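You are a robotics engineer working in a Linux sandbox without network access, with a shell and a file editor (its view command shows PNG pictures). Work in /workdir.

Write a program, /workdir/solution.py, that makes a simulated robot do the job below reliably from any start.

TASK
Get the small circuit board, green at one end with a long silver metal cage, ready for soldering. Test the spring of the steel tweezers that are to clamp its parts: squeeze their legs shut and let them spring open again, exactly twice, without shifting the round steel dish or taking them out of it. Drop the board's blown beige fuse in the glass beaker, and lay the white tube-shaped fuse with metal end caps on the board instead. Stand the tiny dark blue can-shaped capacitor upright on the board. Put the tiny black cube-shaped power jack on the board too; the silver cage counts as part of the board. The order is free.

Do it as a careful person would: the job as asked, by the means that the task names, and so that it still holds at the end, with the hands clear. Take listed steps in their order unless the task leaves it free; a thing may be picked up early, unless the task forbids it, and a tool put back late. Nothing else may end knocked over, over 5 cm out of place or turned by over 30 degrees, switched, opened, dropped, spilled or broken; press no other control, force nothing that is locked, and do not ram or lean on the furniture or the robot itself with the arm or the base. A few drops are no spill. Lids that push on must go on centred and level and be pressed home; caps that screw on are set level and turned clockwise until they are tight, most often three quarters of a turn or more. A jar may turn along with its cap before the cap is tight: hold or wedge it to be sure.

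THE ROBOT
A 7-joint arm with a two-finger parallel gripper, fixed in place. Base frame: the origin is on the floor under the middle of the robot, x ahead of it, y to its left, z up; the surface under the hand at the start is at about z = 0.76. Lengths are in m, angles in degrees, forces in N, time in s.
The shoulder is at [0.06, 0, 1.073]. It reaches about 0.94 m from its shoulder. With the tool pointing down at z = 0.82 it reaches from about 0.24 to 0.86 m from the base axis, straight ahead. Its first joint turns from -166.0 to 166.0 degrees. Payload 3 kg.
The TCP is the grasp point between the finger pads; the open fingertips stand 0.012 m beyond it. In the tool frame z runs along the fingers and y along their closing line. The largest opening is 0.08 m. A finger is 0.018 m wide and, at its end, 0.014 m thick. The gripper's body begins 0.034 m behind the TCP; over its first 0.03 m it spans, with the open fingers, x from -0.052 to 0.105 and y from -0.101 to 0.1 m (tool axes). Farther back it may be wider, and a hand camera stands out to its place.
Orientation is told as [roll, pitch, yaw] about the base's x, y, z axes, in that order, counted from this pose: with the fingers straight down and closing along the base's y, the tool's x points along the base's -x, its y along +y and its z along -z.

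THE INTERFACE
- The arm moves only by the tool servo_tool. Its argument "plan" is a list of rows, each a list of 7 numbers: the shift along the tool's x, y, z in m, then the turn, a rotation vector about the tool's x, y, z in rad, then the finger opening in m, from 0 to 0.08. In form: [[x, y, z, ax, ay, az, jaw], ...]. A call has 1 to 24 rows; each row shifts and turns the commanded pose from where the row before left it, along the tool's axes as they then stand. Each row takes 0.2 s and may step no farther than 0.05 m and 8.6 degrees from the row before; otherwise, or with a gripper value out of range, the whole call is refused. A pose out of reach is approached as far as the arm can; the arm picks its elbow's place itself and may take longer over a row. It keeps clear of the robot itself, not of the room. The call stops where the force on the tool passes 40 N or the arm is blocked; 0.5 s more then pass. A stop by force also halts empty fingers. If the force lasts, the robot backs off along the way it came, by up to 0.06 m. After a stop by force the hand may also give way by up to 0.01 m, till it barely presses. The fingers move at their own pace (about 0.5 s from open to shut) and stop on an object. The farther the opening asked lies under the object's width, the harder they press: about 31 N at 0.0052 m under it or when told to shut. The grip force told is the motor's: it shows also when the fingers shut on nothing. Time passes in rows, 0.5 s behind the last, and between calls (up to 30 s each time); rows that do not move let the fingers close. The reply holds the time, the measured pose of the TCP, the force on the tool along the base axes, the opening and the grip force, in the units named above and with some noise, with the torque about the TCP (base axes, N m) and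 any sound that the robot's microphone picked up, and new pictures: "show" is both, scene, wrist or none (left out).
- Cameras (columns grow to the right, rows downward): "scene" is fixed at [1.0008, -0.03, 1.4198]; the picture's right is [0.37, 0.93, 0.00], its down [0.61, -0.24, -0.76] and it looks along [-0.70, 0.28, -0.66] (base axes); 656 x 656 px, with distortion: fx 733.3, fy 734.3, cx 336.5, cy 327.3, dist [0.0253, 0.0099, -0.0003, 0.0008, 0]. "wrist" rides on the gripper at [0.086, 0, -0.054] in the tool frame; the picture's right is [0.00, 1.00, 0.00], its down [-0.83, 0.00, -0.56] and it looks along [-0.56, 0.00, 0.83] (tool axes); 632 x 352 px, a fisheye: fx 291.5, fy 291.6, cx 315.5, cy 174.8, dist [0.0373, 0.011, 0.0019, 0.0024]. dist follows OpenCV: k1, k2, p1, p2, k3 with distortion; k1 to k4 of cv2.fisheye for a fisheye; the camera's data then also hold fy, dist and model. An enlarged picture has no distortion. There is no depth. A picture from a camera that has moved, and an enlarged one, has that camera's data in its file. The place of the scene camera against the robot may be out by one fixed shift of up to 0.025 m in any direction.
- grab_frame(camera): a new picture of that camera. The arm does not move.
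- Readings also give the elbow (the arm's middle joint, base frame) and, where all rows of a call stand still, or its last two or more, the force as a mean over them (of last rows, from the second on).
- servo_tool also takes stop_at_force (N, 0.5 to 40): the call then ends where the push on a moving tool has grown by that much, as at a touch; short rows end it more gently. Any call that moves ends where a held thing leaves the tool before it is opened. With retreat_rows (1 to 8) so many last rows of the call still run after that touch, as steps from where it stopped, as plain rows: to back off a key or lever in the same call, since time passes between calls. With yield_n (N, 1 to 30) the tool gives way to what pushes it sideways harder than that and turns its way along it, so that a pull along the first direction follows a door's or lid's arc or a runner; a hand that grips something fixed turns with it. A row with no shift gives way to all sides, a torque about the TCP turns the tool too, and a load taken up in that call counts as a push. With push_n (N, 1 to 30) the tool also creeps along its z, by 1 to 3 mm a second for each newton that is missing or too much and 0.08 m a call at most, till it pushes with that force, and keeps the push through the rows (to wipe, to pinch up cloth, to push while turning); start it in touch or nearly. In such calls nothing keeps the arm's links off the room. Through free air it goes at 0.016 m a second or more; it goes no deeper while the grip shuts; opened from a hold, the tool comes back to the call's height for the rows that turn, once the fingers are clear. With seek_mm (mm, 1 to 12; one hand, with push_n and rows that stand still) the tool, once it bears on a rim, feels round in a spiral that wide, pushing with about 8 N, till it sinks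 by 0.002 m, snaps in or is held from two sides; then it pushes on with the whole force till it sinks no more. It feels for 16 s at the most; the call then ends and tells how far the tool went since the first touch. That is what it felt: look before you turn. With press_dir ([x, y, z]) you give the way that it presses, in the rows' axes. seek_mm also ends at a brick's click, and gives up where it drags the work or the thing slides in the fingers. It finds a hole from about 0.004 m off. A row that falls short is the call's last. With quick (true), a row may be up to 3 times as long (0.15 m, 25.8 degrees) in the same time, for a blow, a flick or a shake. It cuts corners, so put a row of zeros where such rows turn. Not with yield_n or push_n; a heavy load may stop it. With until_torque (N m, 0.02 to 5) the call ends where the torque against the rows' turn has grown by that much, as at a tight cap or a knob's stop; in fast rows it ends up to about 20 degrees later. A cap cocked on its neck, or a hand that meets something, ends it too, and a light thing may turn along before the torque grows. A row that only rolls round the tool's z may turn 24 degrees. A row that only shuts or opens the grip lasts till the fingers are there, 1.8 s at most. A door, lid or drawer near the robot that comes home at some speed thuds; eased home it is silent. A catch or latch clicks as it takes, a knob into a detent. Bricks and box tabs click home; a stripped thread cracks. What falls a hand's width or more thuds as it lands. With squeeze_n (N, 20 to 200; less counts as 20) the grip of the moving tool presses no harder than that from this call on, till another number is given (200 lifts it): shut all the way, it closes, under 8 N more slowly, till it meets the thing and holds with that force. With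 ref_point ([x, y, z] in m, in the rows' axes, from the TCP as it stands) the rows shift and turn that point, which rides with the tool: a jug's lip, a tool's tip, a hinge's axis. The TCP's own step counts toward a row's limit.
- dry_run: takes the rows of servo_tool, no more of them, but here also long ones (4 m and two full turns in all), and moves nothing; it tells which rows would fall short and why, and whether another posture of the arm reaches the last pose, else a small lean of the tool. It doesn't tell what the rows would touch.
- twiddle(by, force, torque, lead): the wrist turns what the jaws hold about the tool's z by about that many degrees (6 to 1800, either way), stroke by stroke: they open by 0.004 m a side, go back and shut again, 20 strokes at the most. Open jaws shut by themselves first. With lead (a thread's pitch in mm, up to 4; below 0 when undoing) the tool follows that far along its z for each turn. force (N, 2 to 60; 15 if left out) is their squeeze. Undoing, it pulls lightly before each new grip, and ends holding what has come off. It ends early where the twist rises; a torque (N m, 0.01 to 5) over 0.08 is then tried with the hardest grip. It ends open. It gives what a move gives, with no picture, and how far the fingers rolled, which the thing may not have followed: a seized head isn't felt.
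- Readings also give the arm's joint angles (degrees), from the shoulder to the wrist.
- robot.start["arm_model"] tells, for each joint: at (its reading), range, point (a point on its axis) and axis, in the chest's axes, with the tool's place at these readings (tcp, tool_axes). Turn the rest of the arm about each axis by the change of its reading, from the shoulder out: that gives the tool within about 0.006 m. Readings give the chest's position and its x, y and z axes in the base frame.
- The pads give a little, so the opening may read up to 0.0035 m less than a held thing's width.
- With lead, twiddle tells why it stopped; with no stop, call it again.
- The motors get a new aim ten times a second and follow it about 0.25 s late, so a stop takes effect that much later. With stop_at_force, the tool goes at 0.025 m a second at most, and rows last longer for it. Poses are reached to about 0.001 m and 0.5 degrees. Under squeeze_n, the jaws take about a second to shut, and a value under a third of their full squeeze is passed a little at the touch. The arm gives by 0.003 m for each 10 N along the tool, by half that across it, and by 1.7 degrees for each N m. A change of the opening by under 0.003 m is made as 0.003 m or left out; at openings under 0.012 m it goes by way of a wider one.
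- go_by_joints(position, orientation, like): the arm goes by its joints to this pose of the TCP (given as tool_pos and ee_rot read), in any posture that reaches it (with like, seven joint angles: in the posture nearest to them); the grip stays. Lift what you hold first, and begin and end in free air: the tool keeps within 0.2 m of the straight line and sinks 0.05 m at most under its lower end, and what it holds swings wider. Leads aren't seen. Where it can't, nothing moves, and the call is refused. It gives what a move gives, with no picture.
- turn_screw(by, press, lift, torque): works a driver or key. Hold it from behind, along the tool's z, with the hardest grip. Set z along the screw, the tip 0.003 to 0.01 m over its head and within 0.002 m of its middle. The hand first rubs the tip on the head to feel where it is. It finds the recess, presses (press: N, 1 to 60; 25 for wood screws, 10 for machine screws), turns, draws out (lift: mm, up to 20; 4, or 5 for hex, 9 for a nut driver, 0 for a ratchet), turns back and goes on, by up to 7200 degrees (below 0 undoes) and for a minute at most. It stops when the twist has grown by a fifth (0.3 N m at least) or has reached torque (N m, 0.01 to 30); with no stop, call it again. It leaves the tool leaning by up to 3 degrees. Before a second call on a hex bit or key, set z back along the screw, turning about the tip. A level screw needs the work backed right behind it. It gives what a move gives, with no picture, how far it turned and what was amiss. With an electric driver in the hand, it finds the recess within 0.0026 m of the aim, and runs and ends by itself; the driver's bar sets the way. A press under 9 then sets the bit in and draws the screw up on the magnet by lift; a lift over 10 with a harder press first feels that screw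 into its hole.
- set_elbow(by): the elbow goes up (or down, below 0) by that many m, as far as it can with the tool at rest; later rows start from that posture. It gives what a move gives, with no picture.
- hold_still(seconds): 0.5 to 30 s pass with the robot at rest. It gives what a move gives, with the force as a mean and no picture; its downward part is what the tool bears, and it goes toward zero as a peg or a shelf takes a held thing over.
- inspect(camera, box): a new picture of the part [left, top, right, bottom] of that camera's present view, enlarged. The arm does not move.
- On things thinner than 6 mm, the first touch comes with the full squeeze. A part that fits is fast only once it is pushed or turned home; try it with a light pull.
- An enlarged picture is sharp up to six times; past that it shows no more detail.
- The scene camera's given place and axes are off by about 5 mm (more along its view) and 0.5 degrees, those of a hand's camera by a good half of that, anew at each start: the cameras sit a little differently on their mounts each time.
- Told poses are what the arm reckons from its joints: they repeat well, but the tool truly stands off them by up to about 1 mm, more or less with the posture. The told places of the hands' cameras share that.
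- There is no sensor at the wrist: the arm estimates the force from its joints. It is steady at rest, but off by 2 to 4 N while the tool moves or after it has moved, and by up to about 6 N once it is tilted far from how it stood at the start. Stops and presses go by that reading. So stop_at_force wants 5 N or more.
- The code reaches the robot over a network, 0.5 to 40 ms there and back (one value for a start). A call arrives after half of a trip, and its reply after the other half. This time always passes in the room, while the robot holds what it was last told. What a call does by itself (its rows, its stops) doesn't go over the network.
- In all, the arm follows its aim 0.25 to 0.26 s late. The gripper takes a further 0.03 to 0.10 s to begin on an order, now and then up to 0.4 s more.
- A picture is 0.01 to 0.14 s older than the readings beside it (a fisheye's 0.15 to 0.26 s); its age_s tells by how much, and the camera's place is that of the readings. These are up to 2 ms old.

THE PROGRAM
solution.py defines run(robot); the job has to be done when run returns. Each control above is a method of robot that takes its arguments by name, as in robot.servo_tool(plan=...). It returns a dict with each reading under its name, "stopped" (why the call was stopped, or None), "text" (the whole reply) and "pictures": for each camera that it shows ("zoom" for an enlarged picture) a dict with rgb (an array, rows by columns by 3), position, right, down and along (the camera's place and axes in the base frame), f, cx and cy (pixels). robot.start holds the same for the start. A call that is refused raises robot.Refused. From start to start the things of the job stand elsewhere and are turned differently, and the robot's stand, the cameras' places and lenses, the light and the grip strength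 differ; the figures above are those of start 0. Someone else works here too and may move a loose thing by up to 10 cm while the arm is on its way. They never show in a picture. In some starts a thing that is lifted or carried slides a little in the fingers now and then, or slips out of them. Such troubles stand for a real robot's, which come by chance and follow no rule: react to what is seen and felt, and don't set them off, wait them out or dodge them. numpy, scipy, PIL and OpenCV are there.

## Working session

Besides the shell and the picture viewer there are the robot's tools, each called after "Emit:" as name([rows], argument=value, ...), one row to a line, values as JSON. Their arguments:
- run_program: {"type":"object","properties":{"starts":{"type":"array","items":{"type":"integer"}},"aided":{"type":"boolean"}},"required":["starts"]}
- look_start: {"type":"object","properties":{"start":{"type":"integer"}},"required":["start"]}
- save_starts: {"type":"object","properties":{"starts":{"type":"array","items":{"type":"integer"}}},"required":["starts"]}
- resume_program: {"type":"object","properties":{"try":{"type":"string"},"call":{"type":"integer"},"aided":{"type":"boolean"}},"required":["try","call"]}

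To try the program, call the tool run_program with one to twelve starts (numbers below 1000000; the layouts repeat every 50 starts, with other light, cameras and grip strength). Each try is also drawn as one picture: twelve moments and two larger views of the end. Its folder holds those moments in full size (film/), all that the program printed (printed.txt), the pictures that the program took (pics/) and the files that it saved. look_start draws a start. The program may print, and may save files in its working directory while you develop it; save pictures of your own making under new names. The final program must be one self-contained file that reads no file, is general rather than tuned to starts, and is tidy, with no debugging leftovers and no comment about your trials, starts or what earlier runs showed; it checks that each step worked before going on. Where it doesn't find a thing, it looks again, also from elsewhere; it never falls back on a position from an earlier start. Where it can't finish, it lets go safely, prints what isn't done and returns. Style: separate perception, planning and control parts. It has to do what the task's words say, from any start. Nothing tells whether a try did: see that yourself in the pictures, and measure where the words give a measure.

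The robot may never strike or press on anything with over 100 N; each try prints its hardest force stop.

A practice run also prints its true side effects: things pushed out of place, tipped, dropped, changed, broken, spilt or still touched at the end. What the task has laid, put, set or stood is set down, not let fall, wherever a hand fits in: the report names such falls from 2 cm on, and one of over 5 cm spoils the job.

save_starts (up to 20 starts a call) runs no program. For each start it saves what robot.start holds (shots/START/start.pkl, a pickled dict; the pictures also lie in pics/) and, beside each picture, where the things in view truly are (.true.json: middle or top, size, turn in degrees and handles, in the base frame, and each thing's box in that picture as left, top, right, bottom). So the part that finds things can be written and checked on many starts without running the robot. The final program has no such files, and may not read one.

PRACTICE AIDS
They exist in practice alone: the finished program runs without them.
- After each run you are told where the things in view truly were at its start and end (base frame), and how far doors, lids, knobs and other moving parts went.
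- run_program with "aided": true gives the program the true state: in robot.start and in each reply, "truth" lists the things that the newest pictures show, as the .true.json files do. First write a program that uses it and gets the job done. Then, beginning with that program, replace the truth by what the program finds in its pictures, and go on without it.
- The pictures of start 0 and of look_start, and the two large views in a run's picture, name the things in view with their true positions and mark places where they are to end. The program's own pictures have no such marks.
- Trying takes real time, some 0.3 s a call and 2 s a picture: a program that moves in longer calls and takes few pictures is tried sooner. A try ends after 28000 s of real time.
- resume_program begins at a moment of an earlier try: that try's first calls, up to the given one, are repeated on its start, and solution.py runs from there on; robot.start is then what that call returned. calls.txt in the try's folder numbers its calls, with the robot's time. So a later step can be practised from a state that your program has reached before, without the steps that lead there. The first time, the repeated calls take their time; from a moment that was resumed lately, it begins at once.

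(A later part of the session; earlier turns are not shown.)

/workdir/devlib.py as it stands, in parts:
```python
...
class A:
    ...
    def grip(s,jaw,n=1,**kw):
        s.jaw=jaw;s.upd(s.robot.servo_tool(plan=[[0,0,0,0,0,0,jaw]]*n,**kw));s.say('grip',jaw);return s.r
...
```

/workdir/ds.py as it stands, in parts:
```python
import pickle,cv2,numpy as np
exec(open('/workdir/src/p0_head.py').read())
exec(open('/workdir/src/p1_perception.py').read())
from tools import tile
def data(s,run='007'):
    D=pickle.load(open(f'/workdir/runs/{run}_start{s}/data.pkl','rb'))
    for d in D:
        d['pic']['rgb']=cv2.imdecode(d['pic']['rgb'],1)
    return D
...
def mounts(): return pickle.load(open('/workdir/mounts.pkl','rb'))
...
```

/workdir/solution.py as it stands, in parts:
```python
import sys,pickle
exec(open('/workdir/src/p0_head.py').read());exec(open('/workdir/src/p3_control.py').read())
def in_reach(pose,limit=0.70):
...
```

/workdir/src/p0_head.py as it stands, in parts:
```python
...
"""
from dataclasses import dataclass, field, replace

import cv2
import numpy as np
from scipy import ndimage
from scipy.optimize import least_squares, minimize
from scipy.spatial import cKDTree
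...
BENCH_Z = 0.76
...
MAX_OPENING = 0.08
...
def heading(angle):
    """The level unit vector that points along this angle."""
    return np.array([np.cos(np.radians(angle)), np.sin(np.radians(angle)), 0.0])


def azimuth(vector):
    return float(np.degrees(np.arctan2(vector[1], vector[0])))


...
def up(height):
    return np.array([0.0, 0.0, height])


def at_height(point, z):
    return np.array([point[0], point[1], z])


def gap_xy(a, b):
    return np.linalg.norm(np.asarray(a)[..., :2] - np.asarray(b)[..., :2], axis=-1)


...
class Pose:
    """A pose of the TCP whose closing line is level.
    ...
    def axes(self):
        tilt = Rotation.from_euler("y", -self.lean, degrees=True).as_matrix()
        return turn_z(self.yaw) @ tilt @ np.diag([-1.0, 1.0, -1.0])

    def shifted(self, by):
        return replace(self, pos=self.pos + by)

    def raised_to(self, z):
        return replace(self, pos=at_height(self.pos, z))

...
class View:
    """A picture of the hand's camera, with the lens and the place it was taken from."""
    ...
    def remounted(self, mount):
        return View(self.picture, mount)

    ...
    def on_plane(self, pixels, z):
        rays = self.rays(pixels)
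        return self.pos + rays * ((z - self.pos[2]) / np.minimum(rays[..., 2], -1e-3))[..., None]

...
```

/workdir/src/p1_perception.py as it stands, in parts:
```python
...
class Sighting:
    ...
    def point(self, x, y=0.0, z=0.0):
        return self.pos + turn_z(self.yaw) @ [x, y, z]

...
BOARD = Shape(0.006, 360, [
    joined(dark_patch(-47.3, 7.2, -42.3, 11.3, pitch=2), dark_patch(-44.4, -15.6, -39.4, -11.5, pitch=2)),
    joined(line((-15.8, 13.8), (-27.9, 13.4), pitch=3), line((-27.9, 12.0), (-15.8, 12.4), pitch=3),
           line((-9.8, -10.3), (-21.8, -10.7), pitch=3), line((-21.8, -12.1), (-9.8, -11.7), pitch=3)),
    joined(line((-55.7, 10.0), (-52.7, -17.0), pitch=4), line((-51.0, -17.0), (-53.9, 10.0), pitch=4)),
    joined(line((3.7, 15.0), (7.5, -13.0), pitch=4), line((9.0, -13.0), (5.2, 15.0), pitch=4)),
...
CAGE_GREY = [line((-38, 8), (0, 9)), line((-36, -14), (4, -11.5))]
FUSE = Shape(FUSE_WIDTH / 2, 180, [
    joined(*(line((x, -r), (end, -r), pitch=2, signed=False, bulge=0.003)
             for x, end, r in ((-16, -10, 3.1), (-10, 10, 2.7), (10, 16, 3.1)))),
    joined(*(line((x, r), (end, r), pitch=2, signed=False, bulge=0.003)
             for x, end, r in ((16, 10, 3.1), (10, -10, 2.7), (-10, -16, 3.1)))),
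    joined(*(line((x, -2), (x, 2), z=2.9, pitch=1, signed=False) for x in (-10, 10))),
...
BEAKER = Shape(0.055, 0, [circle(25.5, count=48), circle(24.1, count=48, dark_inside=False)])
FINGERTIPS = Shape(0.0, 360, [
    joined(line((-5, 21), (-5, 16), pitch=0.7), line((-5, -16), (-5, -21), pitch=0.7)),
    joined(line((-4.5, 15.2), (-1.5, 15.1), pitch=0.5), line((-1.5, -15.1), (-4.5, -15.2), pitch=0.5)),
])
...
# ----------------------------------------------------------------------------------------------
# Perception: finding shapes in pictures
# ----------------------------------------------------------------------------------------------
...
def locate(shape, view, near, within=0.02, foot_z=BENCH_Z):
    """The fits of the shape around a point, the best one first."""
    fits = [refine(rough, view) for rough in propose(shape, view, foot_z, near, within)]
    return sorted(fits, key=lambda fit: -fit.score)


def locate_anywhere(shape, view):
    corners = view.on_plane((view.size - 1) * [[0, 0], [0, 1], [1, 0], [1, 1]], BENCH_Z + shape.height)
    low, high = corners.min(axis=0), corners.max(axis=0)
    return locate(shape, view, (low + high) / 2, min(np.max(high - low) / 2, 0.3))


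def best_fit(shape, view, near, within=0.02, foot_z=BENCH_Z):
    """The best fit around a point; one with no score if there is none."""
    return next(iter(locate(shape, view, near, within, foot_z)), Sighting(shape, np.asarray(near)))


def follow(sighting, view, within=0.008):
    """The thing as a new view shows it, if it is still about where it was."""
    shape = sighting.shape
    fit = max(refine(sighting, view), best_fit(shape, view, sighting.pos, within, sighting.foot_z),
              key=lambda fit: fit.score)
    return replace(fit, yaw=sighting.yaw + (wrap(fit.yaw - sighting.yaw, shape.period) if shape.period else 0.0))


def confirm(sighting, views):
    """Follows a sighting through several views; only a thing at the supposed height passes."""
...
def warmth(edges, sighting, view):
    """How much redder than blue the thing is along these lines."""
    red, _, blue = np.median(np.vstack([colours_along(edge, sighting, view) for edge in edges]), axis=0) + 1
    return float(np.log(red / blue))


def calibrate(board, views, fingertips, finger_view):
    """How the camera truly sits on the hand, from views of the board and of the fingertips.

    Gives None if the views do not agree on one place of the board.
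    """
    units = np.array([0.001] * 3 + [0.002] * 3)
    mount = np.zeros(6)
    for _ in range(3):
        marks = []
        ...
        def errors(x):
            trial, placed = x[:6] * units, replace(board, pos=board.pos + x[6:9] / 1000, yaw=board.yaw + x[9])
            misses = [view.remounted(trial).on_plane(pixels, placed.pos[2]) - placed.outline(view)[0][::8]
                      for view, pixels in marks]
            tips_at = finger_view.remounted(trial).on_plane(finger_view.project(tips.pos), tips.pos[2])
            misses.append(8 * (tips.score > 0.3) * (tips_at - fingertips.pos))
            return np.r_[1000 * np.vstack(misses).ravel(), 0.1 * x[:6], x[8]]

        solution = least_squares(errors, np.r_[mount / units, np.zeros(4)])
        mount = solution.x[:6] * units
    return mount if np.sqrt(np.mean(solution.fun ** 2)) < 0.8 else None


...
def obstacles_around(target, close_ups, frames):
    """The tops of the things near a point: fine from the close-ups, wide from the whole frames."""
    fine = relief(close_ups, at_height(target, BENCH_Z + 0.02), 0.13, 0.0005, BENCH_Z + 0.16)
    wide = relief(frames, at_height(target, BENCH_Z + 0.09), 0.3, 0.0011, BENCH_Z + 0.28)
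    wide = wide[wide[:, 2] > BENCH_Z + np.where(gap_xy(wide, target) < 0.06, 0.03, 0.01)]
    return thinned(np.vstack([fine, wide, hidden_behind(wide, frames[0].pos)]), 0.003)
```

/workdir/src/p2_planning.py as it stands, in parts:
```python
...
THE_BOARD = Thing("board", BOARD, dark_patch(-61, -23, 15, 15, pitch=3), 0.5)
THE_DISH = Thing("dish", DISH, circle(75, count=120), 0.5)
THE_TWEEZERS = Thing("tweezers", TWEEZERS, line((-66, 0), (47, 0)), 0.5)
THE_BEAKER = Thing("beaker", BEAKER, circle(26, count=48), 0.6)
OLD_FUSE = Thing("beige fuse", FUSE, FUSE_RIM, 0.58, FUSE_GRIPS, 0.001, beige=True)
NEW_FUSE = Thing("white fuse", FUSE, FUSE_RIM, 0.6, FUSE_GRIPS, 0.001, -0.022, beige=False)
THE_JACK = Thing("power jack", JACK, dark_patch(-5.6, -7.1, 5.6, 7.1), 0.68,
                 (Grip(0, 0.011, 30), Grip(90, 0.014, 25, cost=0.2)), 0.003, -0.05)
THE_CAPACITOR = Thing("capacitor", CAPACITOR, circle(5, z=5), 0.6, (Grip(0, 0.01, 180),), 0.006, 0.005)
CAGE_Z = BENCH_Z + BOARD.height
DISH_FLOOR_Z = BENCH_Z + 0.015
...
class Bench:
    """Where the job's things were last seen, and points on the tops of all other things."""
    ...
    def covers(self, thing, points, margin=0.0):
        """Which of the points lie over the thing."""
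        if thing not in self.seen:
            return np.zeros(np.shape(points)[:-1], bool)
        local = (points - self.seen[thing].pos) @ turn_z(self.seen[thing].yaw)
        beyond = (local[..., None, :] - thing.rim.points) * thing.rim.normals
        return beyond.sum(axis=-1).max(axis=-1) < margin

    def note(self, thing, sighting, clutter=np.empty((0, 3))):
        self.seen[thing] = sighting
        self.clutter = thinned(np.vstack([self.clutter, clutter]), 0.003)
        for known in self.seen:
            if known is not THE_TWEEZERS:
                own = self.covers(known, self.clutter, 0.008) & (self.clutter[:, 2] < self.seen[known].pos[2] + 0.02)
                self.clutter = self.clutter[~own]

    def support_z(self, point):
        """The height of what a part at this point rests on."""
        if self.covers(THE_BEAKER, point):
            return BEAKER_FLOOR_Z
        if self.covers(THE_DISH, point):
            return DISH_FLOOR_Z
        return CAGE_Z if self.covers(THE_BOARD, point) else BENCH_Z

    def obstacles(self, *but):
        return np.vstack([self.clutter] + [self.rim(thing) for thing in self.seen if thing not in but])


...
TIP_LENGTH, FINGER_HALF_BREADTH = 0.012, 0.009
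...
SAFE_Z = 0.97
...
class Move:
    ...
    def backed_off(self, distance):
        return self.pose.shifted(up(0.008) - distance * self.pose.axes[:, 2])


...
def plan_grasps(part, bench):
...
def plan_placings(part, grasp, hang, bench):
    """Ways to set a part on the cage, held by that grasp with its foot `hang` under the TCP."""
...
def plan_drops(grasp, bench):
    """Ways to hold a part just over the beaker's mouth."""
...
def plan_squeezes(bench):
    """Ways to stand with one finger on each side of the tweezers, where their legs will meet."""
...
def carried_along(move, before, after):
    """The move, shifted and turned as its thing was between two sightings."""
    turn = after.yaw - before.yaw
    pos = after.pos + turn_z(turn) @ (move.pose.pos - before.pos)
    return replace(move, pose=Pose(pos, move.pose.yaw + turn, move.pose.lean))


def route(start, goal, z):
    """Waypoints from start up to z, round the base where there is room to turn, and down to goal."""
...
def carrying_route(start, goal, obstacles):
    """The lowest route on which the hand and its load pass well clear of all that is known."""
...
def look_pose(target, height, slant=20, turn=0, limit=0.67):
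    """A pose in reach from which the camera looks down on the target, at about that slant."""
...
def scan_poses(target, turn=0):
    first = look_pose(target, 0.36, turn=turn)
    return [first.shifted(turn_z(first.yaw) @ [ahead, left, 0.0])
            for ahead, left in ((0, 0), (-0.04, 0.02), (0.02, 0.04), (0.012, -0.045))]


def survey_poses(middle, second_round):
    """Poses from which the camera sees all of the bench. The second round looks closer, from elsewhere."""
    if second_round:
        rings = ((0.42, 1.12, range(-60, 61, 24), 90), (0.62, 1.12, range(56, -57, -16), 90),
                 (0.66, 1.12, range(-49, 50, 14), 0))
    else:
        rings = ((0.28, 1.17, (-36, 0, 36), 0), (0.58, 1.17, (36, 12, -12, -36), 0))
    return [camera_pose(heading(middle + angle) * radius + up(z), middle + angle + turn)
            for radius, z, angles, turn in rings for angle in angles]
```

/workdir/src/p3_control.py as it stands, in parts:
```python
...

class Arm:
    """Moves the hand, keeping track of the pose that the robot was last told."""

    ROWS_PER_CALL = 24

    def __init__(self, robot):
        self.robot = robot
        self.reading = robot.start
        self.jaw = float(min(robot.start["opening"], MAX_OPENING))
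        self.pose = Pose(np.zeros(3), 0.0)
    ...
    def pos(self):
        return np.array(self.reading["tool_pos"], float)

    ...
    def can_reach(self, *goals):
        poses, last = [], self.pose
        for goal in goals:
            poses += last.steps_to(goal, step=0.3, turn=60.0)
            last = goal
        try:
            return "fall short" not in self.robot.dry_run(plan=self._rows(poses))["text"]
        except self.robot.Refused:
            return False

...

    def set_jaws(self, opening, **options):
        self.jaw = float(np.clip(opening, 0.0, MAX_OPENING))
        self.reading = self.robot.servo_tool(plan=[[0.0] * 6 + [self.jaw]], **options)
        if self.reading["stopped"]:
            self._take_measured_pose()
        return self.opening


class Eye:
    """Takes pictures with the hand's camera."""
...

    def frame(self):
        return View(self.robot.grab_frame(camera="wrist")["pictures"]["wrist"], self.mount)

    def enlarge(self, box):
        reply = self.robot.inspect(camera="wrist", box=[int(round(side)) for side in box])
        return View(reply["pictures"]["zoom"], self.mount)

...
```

```bash
cd /workdir && python - <<'E'
s=open('src/p2_planning.py').read()
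s=s.replace("rings = ((0.28, 1.17, (-36, 0, 36), 0), (0.58, 1.17, (36, 12, -12, -36), 0))","rings = ((0.28, 1.17, (-48, -16, 16, 48), 0), (0.58, 1.17, (48, 24, 0, -24, -48), 0))")
open('src/p2_planning.py','w').write(s)
s=open('src/p0_head.py').read()
s=s.replace("from dataclasses import dataclass, field, replace\n","from dataclasses import dataclass, field, replace\nfrom itertools import product\n").replace("least_squares, minimize","least_squares")
open('src/p0_head.py','w').write(s)
s=open('src/p3_control.py').read()
s=s.replace('''class Arm:
''','''class Setback(Exception):
    """A step did not go as planned, and may be tried again."""


class Arm:
''')
s=s.replace('''    def set_jaws(self''','''    def go(self, *goals, **options):
        if not self.move(*goals, **options):
            raise Setback(self.reading["stopped"] or "the arm fell short of its goal")

    def lower_onto(self, pose, step):
        """Goes down to the pose, or as far as a light touch. Gives the height that is left."""
        self.move(pose, step=step, stop_at_force=6)
        return self.pos[2] - pose.pos[2]

    def set_jaws(self''')
s=s.replace('''    def frame(self):''','''    def overview(self):
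        """An enlarged picture of the part of the view that is free of the fingers."""
        middle, side = self.lens.centre[0], 0.7 * self.lens.size[1]
        return self.enlarge([middle - side / 2, 0, middle + side / 2, side])

    def frame(self):''')
open('src/p3_control.py','w').write(s)
E
cat > src/p4_job.py <<'E'


# ----------------------------------------------------------------------------------------------
# The job: looking for things
# ----------------------------------------------------------------------------------------------

class Scout:
    """Moves the camera about to find the things, and notes them on the bench."""

    STILL_ROWS = 4

    def __init__(self, arm, eye, bench, middle):
        self.arm, self.eye, self.bench, self.middle = arm, eye, bench, middle
        self.beige_from = None
        self.overviews = []

    def stand_at(self, pose):
        self.arm.go(*route(self.arm.pose, pose, min(pose.pos[2], SAFE_Z)), settle=self.STILL_ROWS)

    def survey(self, second_round=False):
        self.overviews = []
        for pose in survey_poses(self.middle, second_round):
            self.stand_at(pose)
            self.overviews.append(self.eye.overview())

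    def learn_camera_and_light(self):
        """Measures the camera's mount, and the colour of the cage's grey, on the board."""
        board, views = self.find(THE_BOARD), []
        target = board.point(-0.02)
        for turn, height, slant in ((0, 0.34, 14), (-80, 0.24, 34), (0, 0.24, 16), (90, 0.30, 26), (170, 0.24, 14)):
            self.stand_at(look_pose(target, height, slant, turn, 0.69))
            views.append(self.eye.close_up(target, 0.06))
        self.stand_at(look_pose(target, 0.36, 8))
        self.arm.set_jaws(FINGERTIPS_OPENING)
        tips = Sighting(FINGERTIPS, self.arm.pos + TIP_LENGTH * self.arm.axes[:, 2], self.arm.pose.yaw)
        mount = calibrate(board, views, tips, self.eye.close_up(tips.pos, 0.027))
        if mount is None:
            raise Setback("the views of the board do not agree")
        self.eye.mount = mount
        views = [view.remounted(mount) for view in views]
        self.beige_from = 0.06 + np.median([warmth(CAGE_GREY, follow(board, view), view) for view in views])

    def is_like(self, thing, sighting, view):
        """Whether a fit of the thing's shape can be this thing, by its place and colour."""
        if thing.grips and any(self.bench.covers(other, sighting.pos) for other in self.bench.seen
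                               if other.grips and other.shape is not thing.shape):
            return False
        return thing.beige is None or thing.beige == (warmth(FUSE.plain, sighting, view) > self.beige_from)

    def recognise(self, thing, views, near, within):
        """The best sighting of the thing around a point that all the views bear out."""
        if thing is THE_TWEEZERS:
            levels = {DISH_FLOOR_Z}
        elif thing.grips:
            levels = {self.bench.support_z(near + within * heading(angle) * share)
                      for angle, share in product(range(0, 360, 30), (0, 0.5, 1))}
        else:
            levels = {BENCH_Z}
        fits = [fit for view, level in product(views[:2], levels)
                for fit in locate(thing.shape, view, near, within, level)[:6]
                if (len(levels) == 1 or self.bench.support_z(fit.pos) == level) and self.is_like(thing, fit, view)]
        fits = distinct(sorted(fits, key=lambda fit: -fit.score), 0.003)[:4]
        return max((confirm(fit, views) for fit in fits), key=lambda fit: fit.score,
                   default=Sighting(thing.shape, near))

    def scan(self, thing, near, turn=0):
        """Looks closely at a place from four sides. Notes the thing and its neighbours if it is there."""
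        close_ups, frames = [], []
        for pose in scan_poses(near, turn):
            self.stand_at(pose)
            close_ups.append(self.eye.close_up(near, 0.1))
            if len(close_ups) == 2 and self.recognise(thing, close_ups, near, 0.025).score < thing.sure - 0.12:
                return None
            frames.append(self.eye.frame())
        sighting = self.recognise(thing, close_ups, near, 0.025)
        if sighting.score < thing.sure:
            return None
        for close_up, frame in zip(close_ups, frames):
            fit = follow(sighting, close_up)
            if gap_xy(fit.pos, sighting.pos) < 0.002:
                close_up.pos, frame.pos = (view.pos + sighting.pos - fit.pos for view in (close_up, frame))
        self.bench.note(thing, sighting, obstacles_around(sighting.pos, close_ups, frames))
        return sighting

    def hints(self, thing, views):
        """The places where the views may show the thing, the likeliest first."""
        fits = [fit for view in (view.remounted(self.eye.mount) for view in views)
                for fit in locate_anywhere(thing.shape, view)
                if 0.28 < np.hypot(*fit.pos[:2]) < 0.97 and self.is_like(thing, fit, view)]
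        fits.sort(key=lambda fit: -fit.score * fit.calm)
        return [fit.pos for fit in distinct(fits, 0.02) if fit.score * fit.calm > 0.25]

    def look_around(self, point):
        views = []
        for height, slant in ((0.41, 14), (0.33, 26)):
            self.stand_at(look_pose(point, height, slant))
            views.append(self.eye.close_up(point, 0.16))
        return views

    def find(self, thing, near=None):
        """Looks at the given place, then around it, then all over the bench, then again from elsewhere."""
        if near is None and thing in self.bench.seen:
            near = self.bench.seen[thing].pos
        self.bench.seen.pop(thing, None)
        for place, turn in self.places_to_look(thing, near):
            sighting = self.scan(thing, place, turn)
            if sighting:
                return sighting
        raise NotFound(f"the {thing.name} is nowhere to be seen")

    def places_to_look(self, thing, near):
        if near is None:
            hints = self.hints(thing, self.overviews)
            yield from ((place, 0) for place in hints[:3])
            near = hints[0] if hints else None
        else:
            yield near, 0
        if near is not None:
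            yield from ((place, 0) for place in self.hints(thing, self.look_around(near))[:3])
        for second_round in (False, True):
            self.survey(second_round)
            for place in self.hints(thing, self.overviews)[:4]:
                yield place, 70 if second_round else 0

    def glance(self, thing):
        """The thing as the camera sees it from where the hand is, or None if it has gone."""
        before = self.bench.seen[thing]
        view = self.eye.close_up(before.point(-0.02 * (thing is THE_BOARD)), min(before.shape.radius + 0.025, 0.06))
        now = follow(before, view)
        if now.score < 0.8 * thing.sure or abs(now.yaw - before.yaw) > 12:
            return None
        return now


def distinct(sightings, gap):
    kept = []
    for sighting in sightings:
        if all(gap_xy(sighting.pos, other.pos) > gap for other in kept):
            kept.append(sighting)
    return kept


class NotFound(Exception):
    """A thing was looked for everywhere, in vain."""


# ----------------------------------------------------------------------------------------------
# The job: its steps
# ----------------------------------------------------------------------------------------------

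class Job:
    ATTEMPTS = 5

    def __init__(self, robot):
        self.robot = robot
        self.arm = Arm(robot)
        self.bench = Bench()
        scene = View(robot.start["pictures"]["scene"])
        self.scout = Scout(self.arm, Eye(robot, self.arm), self.bench, azimuth(scene.on_plane(scene.centre, BENCH_Z)))
        self.grasp = None
        self.squeezes = 0
        self.lost_at = {}

    def run(self):
        """Does the job. Gives what is left undone."""
        if not self.attempt(self.get_bearings):
            return ["nothing is done, for the board was not found"]
        self.attempt(self.test_tweezers)
        parts = [OLD_FUSE, NEW_FUSE, THE_JACK, THE_CAPACITOR]
        undone = parts
        for _ in range(3):
            moved = [part for part in undone if self.attempt(self.move_part, part)]
            undone = [part for part in parts if not self.is_in_place(part)]
            if not moved or not undone:
                break
        self.attempt(self.withdraw)
        faults = [f"the {part.name} is not {'in the beaker' if part is OLD_FUSE else 'on the board'}" for part in undone]
        return faults + [f"the tweezers were squeezed {self.squeezes} times, not twice"] * (self.squeezes != 2)

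    def attempt(self, step, *arguments):
        for _ in range(self.ATTEMPTS):
            try:
                step(*arguments)
                return True
            except (Setback, NotFound, self.robot.Refused) as trouble:
                print(f"Trouble in {step.__name__}: {trouble}")
                self.recover()
                if isinstance(trouble, NotFound):
                    break
        return False

    def recover(self):
        """Gets the hand free and empty. What it holds goes back to where it was picked up."""
        arm = self.arm
        if self.grasp and self.still_holds():
            if arm.move(*route(arm.pose, self.grasp.backed_off(0), SAFE_Z)):
                arm.lower_onto(self.grasp.pose.shifted(up(-0.003)), 0.0015)
            arm.set_jaws(self.grasp.opening)
        self.grasp = None
        arm.move(arm.pose.raised_to(max(arm.pose.pos[2], SAFE_Z)))

    def withdraw(self):
        self.scout.stand_at(Pose(heading(azimuth(self.arm.pos)) * 0.42 + up(1.1), azimuth(self.arm.pos)))

    def get_bearings(self):
        self.arm.set_jaws(MAX_OPENING)
        self.scout.survey()
        self.scout.learn_camera_and_light()
        self.scout.find(THE_BOARD)

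    def approach(self, thing, plan):
        """Brings the hand close over a thing, with two more looks at it. Gives the move to make there."""
        arm, scout, bench = self.arm, self.scout, self.bench
        doubted = None
        for _ in range(4):
            move = next((move for move in plan() if arm.can_reach(*self.way_to(move), move.pose)), None)
            if move is None:
                raise Setback(f"the hand has no free way to the {thing.name}")
            if not self.grasp:
                arm.set_jaws(move.opening)
            arm.go(*self.way_to(move), settle=scout.STILL_ROWS)
            trusted = doubted is not None and gap_xy(doubted.pos, bench.seen[thing].pos) < 0.002
            for distance in (0.045, 0.0):
                now = scout.glance(thing) or (bench.seen[thing] if trusted else None)
                if now is None or gap_xy(now.pos, bench.seen[thing].pos) > 0.006:
                    break
                move, bench.seen[thing] = carried_along(move, bench.seen[thing], now), now
                arm.go(move.backed_off(distance), step=0.012, settle=scout.STILL_ROWS if distance else 0)
            else:
                return move
            print(f"The {thing.name} is not where it was; looking again.")
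            doubted = bench.seen[thing]
            self.find(thing)
        raise Setback(f"the {thing.name} does not stay in sight")

    def way_to(self, move):
        if self.grasp:
            return carrying_route(self.arm.pose, move.backed_off(0.1), self.bench.obstacles())
        return route(self.arm.pose, move.backed_off(0.1), SAFE_Z)

    def find(self, thing):
        if thing is THE_TWEEZERS:
            dish = self.scout.find(THE_DISH)
            if not any(self.scout.scan(THE_TWEEZERS, dish.pos, turn) for turn in (0, 70, -70)):
                raise Setback("the tweezers are not to be seen in the dish")
        elif thing is OLD_FUSE and thing not in self.bench.seen and thing not in self.lost_at:
            self.scout.find(thing, self.bench.seen[THE_BOARD].point(-0.02))
        else:
            self.scout.find(thing, self.lost_at.pop(thing, None))

    def test_tweezers(self):
        arm = self.arm
        self.find(THE_TWEEZERS)
        move = self.approach(THE_TWEEZERS, lambda: plan_squeezes(self.bench))
        self.settle_at(move.pose)
        while self.squeezes < 2:
            between = arm.set_jaws(0.0)
            shut = between < 0.003 and ("click" in arm.reading["text"] or between > 0.0008)
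            self.squeezes += shut
            self.robot.hold_still(seconds=0.5)
            arm.set_jaws(move.opening)
            self.robot.hold_still(seconds=1.0)
            if not shut:
                raise Setback("the jaws did not shut the tweezers")
        arm.go(move.backed_off(0.1))

    def settle_at(self, pose):
        """Lowers the open fingers the last bit, and makes sure that they stand on nothing."""
        left = self.arm.lower_onto(pose, 0.003)
        if left > 0.0025:
            raise Setback("the fingers came down on something")
        if self.arm.reading["stopped"]:
            self.arm.go(self.arm.pose.shifted(up(0.0008)))

    def still_holds(self):
        return self.arm.opening > 0.002

    def move_part(self, part):
        goal = THE_BEAKER if part is OLD_FUSE else THE_BOARD
        if goal not in self.bench.seen:
            self.find(goal)
        self.find(part)
        hang = self.pick_up(part)
        try:
            if goal is THE_BEAKER:
                self.drop_in_beaker(part)
            else:
                self.set_on_board(part, hang)
        except Setback:
            if self.grasp and not self.still_holds():
                self.lost_at[part] = at_height(self.arm.pos, BENCH_Z)
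            raise

    def pick_up(self, part):
        """Gives how far the part's foot hangs under the TCP."""
        arm = self.arm
        move = self.approach(part, lambda: plan_grasps(part, self.bench))
        self.settle_at(move.pose)
        if not -0.004 < arm.set_jaws(0.0) - move.grip.width < 0.003:
            arm.set_jaws(move.opening)
            raise Setback(f"the jaws did not close on the {part.name}")
        hang = arm.pos[2] - self.bench.seen.pop(part).foot_z
        self.grasp, self.lost_at[part] = replace(move, pose=arm.pose), move.pose.pos
        arm.go(move.backed_off(0.0), move.backed_off(0.05), step=0.015)
        if not self.still_holds():
            raise Setback(f"the {part.name} did not come up")
        return hang

    def let_go(self, part, move):
        if not self.still_holds():
            raise Setback(f"the {part.name} has slipped out")
        self.arm.set_jaws(move.opening)
        self.grasp, self.lost_at[part] = None, move.pose.pos
        self.arm.go(move.backed_off(0.0), move.backed_off(0.02), step=0.008)
        self.arm.go(move.backed_off(0.1))

    def drop_in_beaker(self, part):
        move = self.approach(THE_BEAKER, lambda: plan_drops(self.grasp, self.bench))
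        self.settle_at(move.pose)
        self.let_go(part, move)

    def set_on_board(self, part, hang):
        grasp = self.grasp
        move = self.approach(THE_BOARD, lambda: plan_placings(part, grasp, hang, self.bench))
        self.arm.lower_onto(move.pose.shifted(up(-0.003)), 0.0015)
        if self.arm.reading["stopped"]:
            self.arm.go(self.arm.pose.shifted(up(0.0003)))
        self.let_go(part, move)
        pos = at_height(move.pose.pos, CAGE_Z + part.shape.height)
        self.bench.seen[part] = Sighting(part.shape, pos, move.pose.yaw + 90 - grasp.grip.angle)

    def is_in_place(self, part):
        """Looks whether the part has ended where it belongs."""
        home = THE_BEAKER if part is OLD_FUSE else THE_BOARD
        if home not in self.bench.seen:
            return False
        middle, views = self.bench.seen[home].pos, []
        near = self.bench.seen[part].pos if part in self.bench.seen else middle
        try:
            for turn, slant in ((0, 8), (70, 10)):
                self.scout.stand_at(look_pose(near, 0.27, slant, turn))
                views.append(self.scout.eye.close_up(near, 0.05))
        except Setback:
            return False
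        sighting = self.scout.recognise(part, views, near, 0.015)
        return sighting.score > 0.8 * part.sure and self.bench.covers(home, sighting.pos)


def run(robot):
    faults = Job(robot).run()
    print("Not done: " + "; ".join(faults) + "." if faults else "The board is ready for soldering.")
E
python - <<'E'
s=open('/workdir/src/p1_perception.py').read()
s=s.replace("FINGERTIPS = Shape","FINGERTIPS_OPENING = 0.03\nFINGERTIPS = Shape")
open('/workdir/src/p1_perception.py','w').write(s)
E
cat > src/dev_tail.py <<'E'


import time as _t, traceback as _tb, functools as _f
_LOG=open('log.txt','w');_R=[None,0]
def _fmt(x):
    if isinstance(x,Sighting): return 'S(%s yaw %.1f sc %.2f)'%(np.round(x.pos,4),x.yaw,x.score)
    if isinstance(x,Thing): return x.name
    if isinstance(x,Move): return 'M(%s yaw %.0f lean %.0f open %.4f cost %.2f %s)'%(np.round(x.pose.pos,4),x.pose.yaw,x.pose.lean,x.opening,x.cost,x.grip.angle if x.grip else '')
    if isinstance(x,Pose): return 'P(%s %.0f %.0f)'%(np.round(x.pos,4),x.yaw,x.lean)
    if isinstance(x,np.ndarray): return str(np.round(x,4)) if x.size<8 else str(x.shape)
    if isinstance(x,(float,np.floating)): return '%.4f'%x
    if isinstance(x,(list,tuple)): return '['+', '.join(map(_fmt,x[:3]))+']'
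    if isinstance(x,(View,Bench)) or callable(x): return '.'
    return str(x)
def _wrap(f,method=True):
    @_f.wraps(f)
    def g(*a,**k):
        try: r=f(*a,**k)
        except Exception as e:
            print(_R[1],f.__name__,'RAISED',repr(e),file=_LOG,flush=True);raise
        print(_R[1],f.__name__,*map(_fmt,a[method:]),'->',_fmt(r),file=_LOG,flush=True);return r
    return g
for _c,_ns in ((Scout,'recognise scan hints glance'),(Job,'approach pick_up let_go is_in_place recover'),(Arm,'set_jaws lower_onto')):
    for _n in _ns.split(): setattr(_c,_n,_wrap(getattr(_c,_n)))
for _n in [n for n in globals() if n.startswith('plan_')]+['calibrate']: globals()[_n]=_wrap(globals()[_n],False)
class _Spy:
    def __init__(s,r): s.r=r;s.start=r.start;s.Refused=r.Refused
    def __getattr__(s,n):
        def f(**k):
            _R[1]+=1;r=getattr(s.r,n)(**k)
            if r.get('stopped') or 'heard' in r['text'] or 'fall short' in r['text']: print(_R[1],n,'!!',r.get('stopped'),r.get('tool_pos'),r.get('opening'),[l[:200] for l in r['text'].split('\n') if 'heard' in l or 'short' in l][:2],file=_LOG,flush=True)
            return r
        return f
_run=run
def run(robot):
    t=_t.time();_run(_Spy(robot));print('real',round(_t.time()-t),'cpu',round(_t.process_time()),'calls',_R[1],file=_LOG,flush=True)
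E
cat > build.sh <<'E'
#!/bin/bash
cd /workdir; cat src/p0_head.py src/p1_perception.py src/p2_planning.py src/p3_control.py src/p4_job.py > solution.py
[ "$1" = dev ] && cat src/dev_tail.py $2 >> solution.py
python -m py_compile solution.py && wc -l solution.py
E
chmod +x build.sh; ./build.sh dev; sed -i "s#^from tools import tile#exec(open('/workdir/src/p2_planning.py').read())\nfrom tools import tile#" ds.py
cat > t6.py <<'E'
from ds import *
import time
M=mounts()
for s,n in ((2,'white ceramic fuse'),(2,'blue capacitor'),(4,'white ceramic fuse'),(10,'white ceramic fuse'),(10,'blue capacitor'),(15,'white ceramic fuse'),(5,'white ceramic fuse'),(3,'blue capacitor')):
    D=data(s);T=D[-1]['truth'];c=np.array(T[n]['centre']);th=NEW_FUSE if 'fuse' in n else THE_CAPACITOR
    Z=[View(d['pic'],M[s]) for d in D if d['tag']=='scan '+n];F=[View(d['pic'],M[s]) for d in D if d['tag']=='frame '+n]
    x=confirm(best_fit(th.shape,Z[0],c),Z);B=Bench()
    B.note(THE_BOARD,Sighting(BOARD,at_height(T['card slot board']['centre'],.766),T['card slot board']['yaw']))
    B.note(th,x,obstacles_around(x.pos,Z,F));t=time.time()
    G=plan_grasps(th,B);t1=time.time()
    print(s,n,round(x.score,2),round(x.yaw),len(B.clutter),[(round(g.pose.yaw),g.pose.lean,round(g.opening,3),round(g.cost,1),g.grip.angle) for g in G[:3]],round(t1-t,1))
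    if G:
        P=plan_placings(th,G[0],G[0].pose.pos[2]-.76,B);t2=time.time();r=carrying_route(G[0].backed_off(.05),P[0].backed_off(.1),B.obstacles(th))
        print('    ',P[0].pose,round(P[0].cost,2),round(t2-t1,1),[round(p.pos[2],3) for p in r],round(time.time()-t2,1))
E
python t6.py 2>&1 | sed 's/np.float64//g'
```

```text
1361 solution.py
2 white ceramic fuse 0.78 105 2356 [(15, 0, (0.046), (3.0), 0), (10, 0, (0.046), (3.2), 0), (20, 0, (0.046), (3.3), 0)] 1.0
     Pose(pos=array([0.567, 0.105, 0.779]), yaw=(45.0), lean=0) 0.67 0.2 [(0.86), (0.86), (0.887), (0.887), (0.887)] 0.0
2 blue capacitor 0.89 0 1809 [(-10, 0, (0.024), (0.0), 0), (-15, 0, (0.024), (0.0), 0), (-5, 0, (0.024), (0.0), 0)] 0.1
     Pose(pos=array([0.567, 0.078, 0.784]), yaw=(90.0), lean=0) 0.41 0.2 [(0.86), (0.86), (0.876), (0.892), (0.892), (0.892)] 0.0
4 white ceramic fuse 0.79 154 1720 [(64, 10, (0.046), (3.9), 0), (69, 10, (0.046), (4.1), 0), (59, 10, (0.046), (4.3), 0)] 1.4
     Pose(pos=array([0.47332233, 0.32843503, 0.78003323]), yaw=(-14.999999999999993), lean=10) 0.58 0.2 [(0.86), (0.86), (0.873), (0.887), (0.887), (0.887)] 0.0
10 white ceramic fuse 0.89 116 1716 [(26, 10, (0.046), (4.3), 0), (31, 10, (0.046), (4.4), 0), (21, 10, (0.046), (4.7), 0)] 0.8
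     Pose(pos=array([ 0.567     , -0.043     ,  0.78003323]), yaw=(-60.0), lean=10) 0.61 0.2 [(0.86), (0.86), (0.873), (0.887), (0.887), (0.887)] 0.0
10 blue capacitor 0.85 0 1469 [(-5, 20, (0.024), (1.9), 0), (-10, 20, (0.024), (1.9), 0), (0, 20, (0.024), (1.9), 0)] 0.1
     Pose(pos=array([ 0.567     , -0.07      ,  0.78567045]), yaw=(-90.0), lean=20) 0.41 0.2 [(0.86), (0.86), (0.874), (0.888), (0.888), (0.888)] 0.0
15 white ceramic fuse 0.82 27 2107 [] 0.3
5 white ceramic fuse 0.79 25 1210 [(25, 0, (0.02), (0.0), 90), (30, 0, (0.023), (0.2), 90), (20, 0, (0.023), (0.3), 90)] 0.1
     Pose(pos=array([0.43132233, 0.37043503, 0.779     ]), yaw=(-45.0), lean=0) 0.43 0.2 [(0.86), (0.86), (0.874), (0.887), (0.887), (0.887)] 0.0
3 blue capacitor 0.94 0 1503 [(75, 0, (0.024), (0.2), 0), (70, 0, (0.024), (0.2), 0), (80, 0, (0.024), (0.3), 0)] 0.2
     Pose(pos=array([0.38341421, 0.41834315, 0.784     ]), yaw=(135.0), lean=0) 0.44 0.2 [(0.86), (0.86), (0.876), (0.892), (0.892), (0.892)] 0.0
```

```bash
cd /workdir && ls && wc -l src/*.py && cat build.sh && cat src/p0_head.py
```

```text
__pycache__
build.sh
cal0.py
cal1.py
collect.py
devlib.py
ds.py
mounts.pkl
mounts0.pkl
pics
runs
shortlog.sh
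shots
solution.py
src
start0
t1.py
t2.py
t3.py
t4.py
t5.py
t6.py
tools.py
v
   36 src/dev_tail.py
  131 src/p0_head.py
  424 src/p1_perception.py
  296 src/p2_planning.py
  123 src/p3_control.py
  351 src/p4_job.py
 1361 total
#!/bin/bash
cd /workdir; cat src/p0_head.py src/p1_perception.py src/p2_planning.py src/p3_control.py src/p4_job.py > solution.py
[ "$1" = dev ] && cat src/dev_tail.py $2 >> solution.py
python -m py_compile solution.py && wc -l solution.py
"""Get the card slot board ready for soldering.

Parts of this file: geometry, perception, planning, control, and the job itself.
Lengths are in m, angles in degrees, forces in N.
"""
from dataclasses import dataclass, field, replace
from itertools import product

import cv2
import numpy as np
from scipy import ndimage
from scipy.optimize import least_squares
from scipy.spatial import cKDTree
from scipy.spatial.transform import Rotation

BENCH_Z = 0.76
SHOULDER = np.array([0.06, 0.0, 1.073])
CAMERA_AT = np.array([0.086, 0.0, -0.054])
MAX_OPENING = 0.08


# ----------------------------------------------------------------------------------------------
# Geometry
# ----------------------------------------------------------------------------------------------

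def wrap(angle, period=360.0):
    return (angle + period / 2) % period - period / 2


def heading(angle):
    """The level unit vector that points along this angle."""
    return np.array([np.cos(np.radians(angle)), np.sin(np.radians(angle)), 0.0])


def azimuth(vector):
    return float(np.degrees(np.arctan2(vector[1], vector[0])))


def turn_z(angle):
    return np.column_stack([heading(angle), heading(angle + 90), [0.0, 0.0, 1.0]])


def up(height):
    return np.array([0.0, 0.0, height])


def at_height(point, z):
    return np.array([point[0], point[1], z])


def gap_xy(a, b):
    return np.linalg.norm(np.asarray(a)[..., :2] - np.asarray(b)[..., :2], axis=-1)


@dataclass(frozen=True)
class Pose:
    """A pose of the TCP whose closing line is level.

    The camera looks along yaw; a positive lean points the fingers that way too.
    """
    pos: np.ndarray
    yaw: float
    lean: float = 0.0

    @property
    def axes(self):
        tilt = Rotation.from_euler("y", -self.lean, degrees=True).as_matrix()
        return turn_z(self.yaw) @ tilt @ np.diag([-1.0, 1.0, -1.0])

    def shifted(self, by):
        return replace(self, pos=self.pos + by)

    def raised_to(self, z):
        return replace(self, pos=at_height(self.pos, z))

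    def steps_to(self, goal, step, turn=7.0):
        """The poses on the straight way to goal, without this one."""
        swing = np.hypot(goal.yaw - self.yaw, goal.lean - self.lean)
        count = int(np.ceil(max(np.linalg.norm(goal.pos - self.pos) / step, swing / turn, 1e-6)))
        return [Pose(self.pos + t * (goal.pos - self.pos), self.yaw + t * (goal.yaw - self.yaw),
                     self.lean + t * (goal.lean - self.lean))
                for t in np.arange(1, count + 1) / count]


class View:
    """A picture of the hand's camera, with the lens and the place it was taken from."""

    def __init__(self, picture, mount=np.zeros(6)):
        self.picture = picture
        self.rgb = np.ascontiguousarray(picture["rgb"], dtype=np.uint8)
        told = np.array([picture["right"], picture["down"], picture["along"]], float)
        self.axes = Rotation.from_rotvec(mount[3:]).as_matrix().T @ told
        self.pos = np.asarray(picture["position"], float) + mount[:3] @ told
        self.focal = np.array([picture["f"], picture.get("fy", picture["f"])], float)
        self.centre = np.array([picture["cx"], picture["cy"]], float)
        self.fisheye = picture["dist"][:4] if picture.get("model") == "fisheye" else None
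        self.size = np.array(self.rgb.shape[1::-1])

    def remounted(self, mount):
        return View(self.picture, mount)

    def project(self, points):
        return self.project_local((np.asarray(points) - self.pos) @ self.axes.T)

    def project_local(self, local):
        flat = local[..., :2] / np.maximum(local[..., 2:], 1e-3)
        if self.fisheye is not None:
            radius = np.maximum(np.linalg.norm(flat, axis=-1, keepdims=True), 1e-9)
            flat = flat * self._bend(np.arctan(radius)) / radius
        return flat * self.focal + self.centre

    def _bend(self, angle):
        return angle * np.polyval([*self.fisheye[::-1], 1.0], angle ** 2)

    def rays(self, pixels):
        flat = (np.asarray(pixels, float) - self.centre) / self.focal
        if self.fisheye is not None:
            radius = np.maximum(np.linalg.norm(flat, axis=-1, keepdims=True), 1e-9)
            angles = np.linspace(0.0, 1.45, 600)
            flat = flat * np.tan(np.interp(radius, self._bend(angles), angles)) / radius
        return np.concatenate([flat, np.ones_like(flat[..., :1])], axis=-1) @ self.axes

    def on_plane(self, pixels, z):
        rays = self.rays(pixels)
        return self.pos + rays * ((z - self.pos[2]) / np.minimum(rays[..., 2], -1e-3))[..., None]

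    def contains(self, pixels, border=2):
        return np.all((pixels >= border) & (pixels <= self.size - 1 - border), axis=-1)

    def pixel_size(self, point):
        return float((np.asarray(point) - self.pos) @ self.axes[2] / self.focal[0])
```

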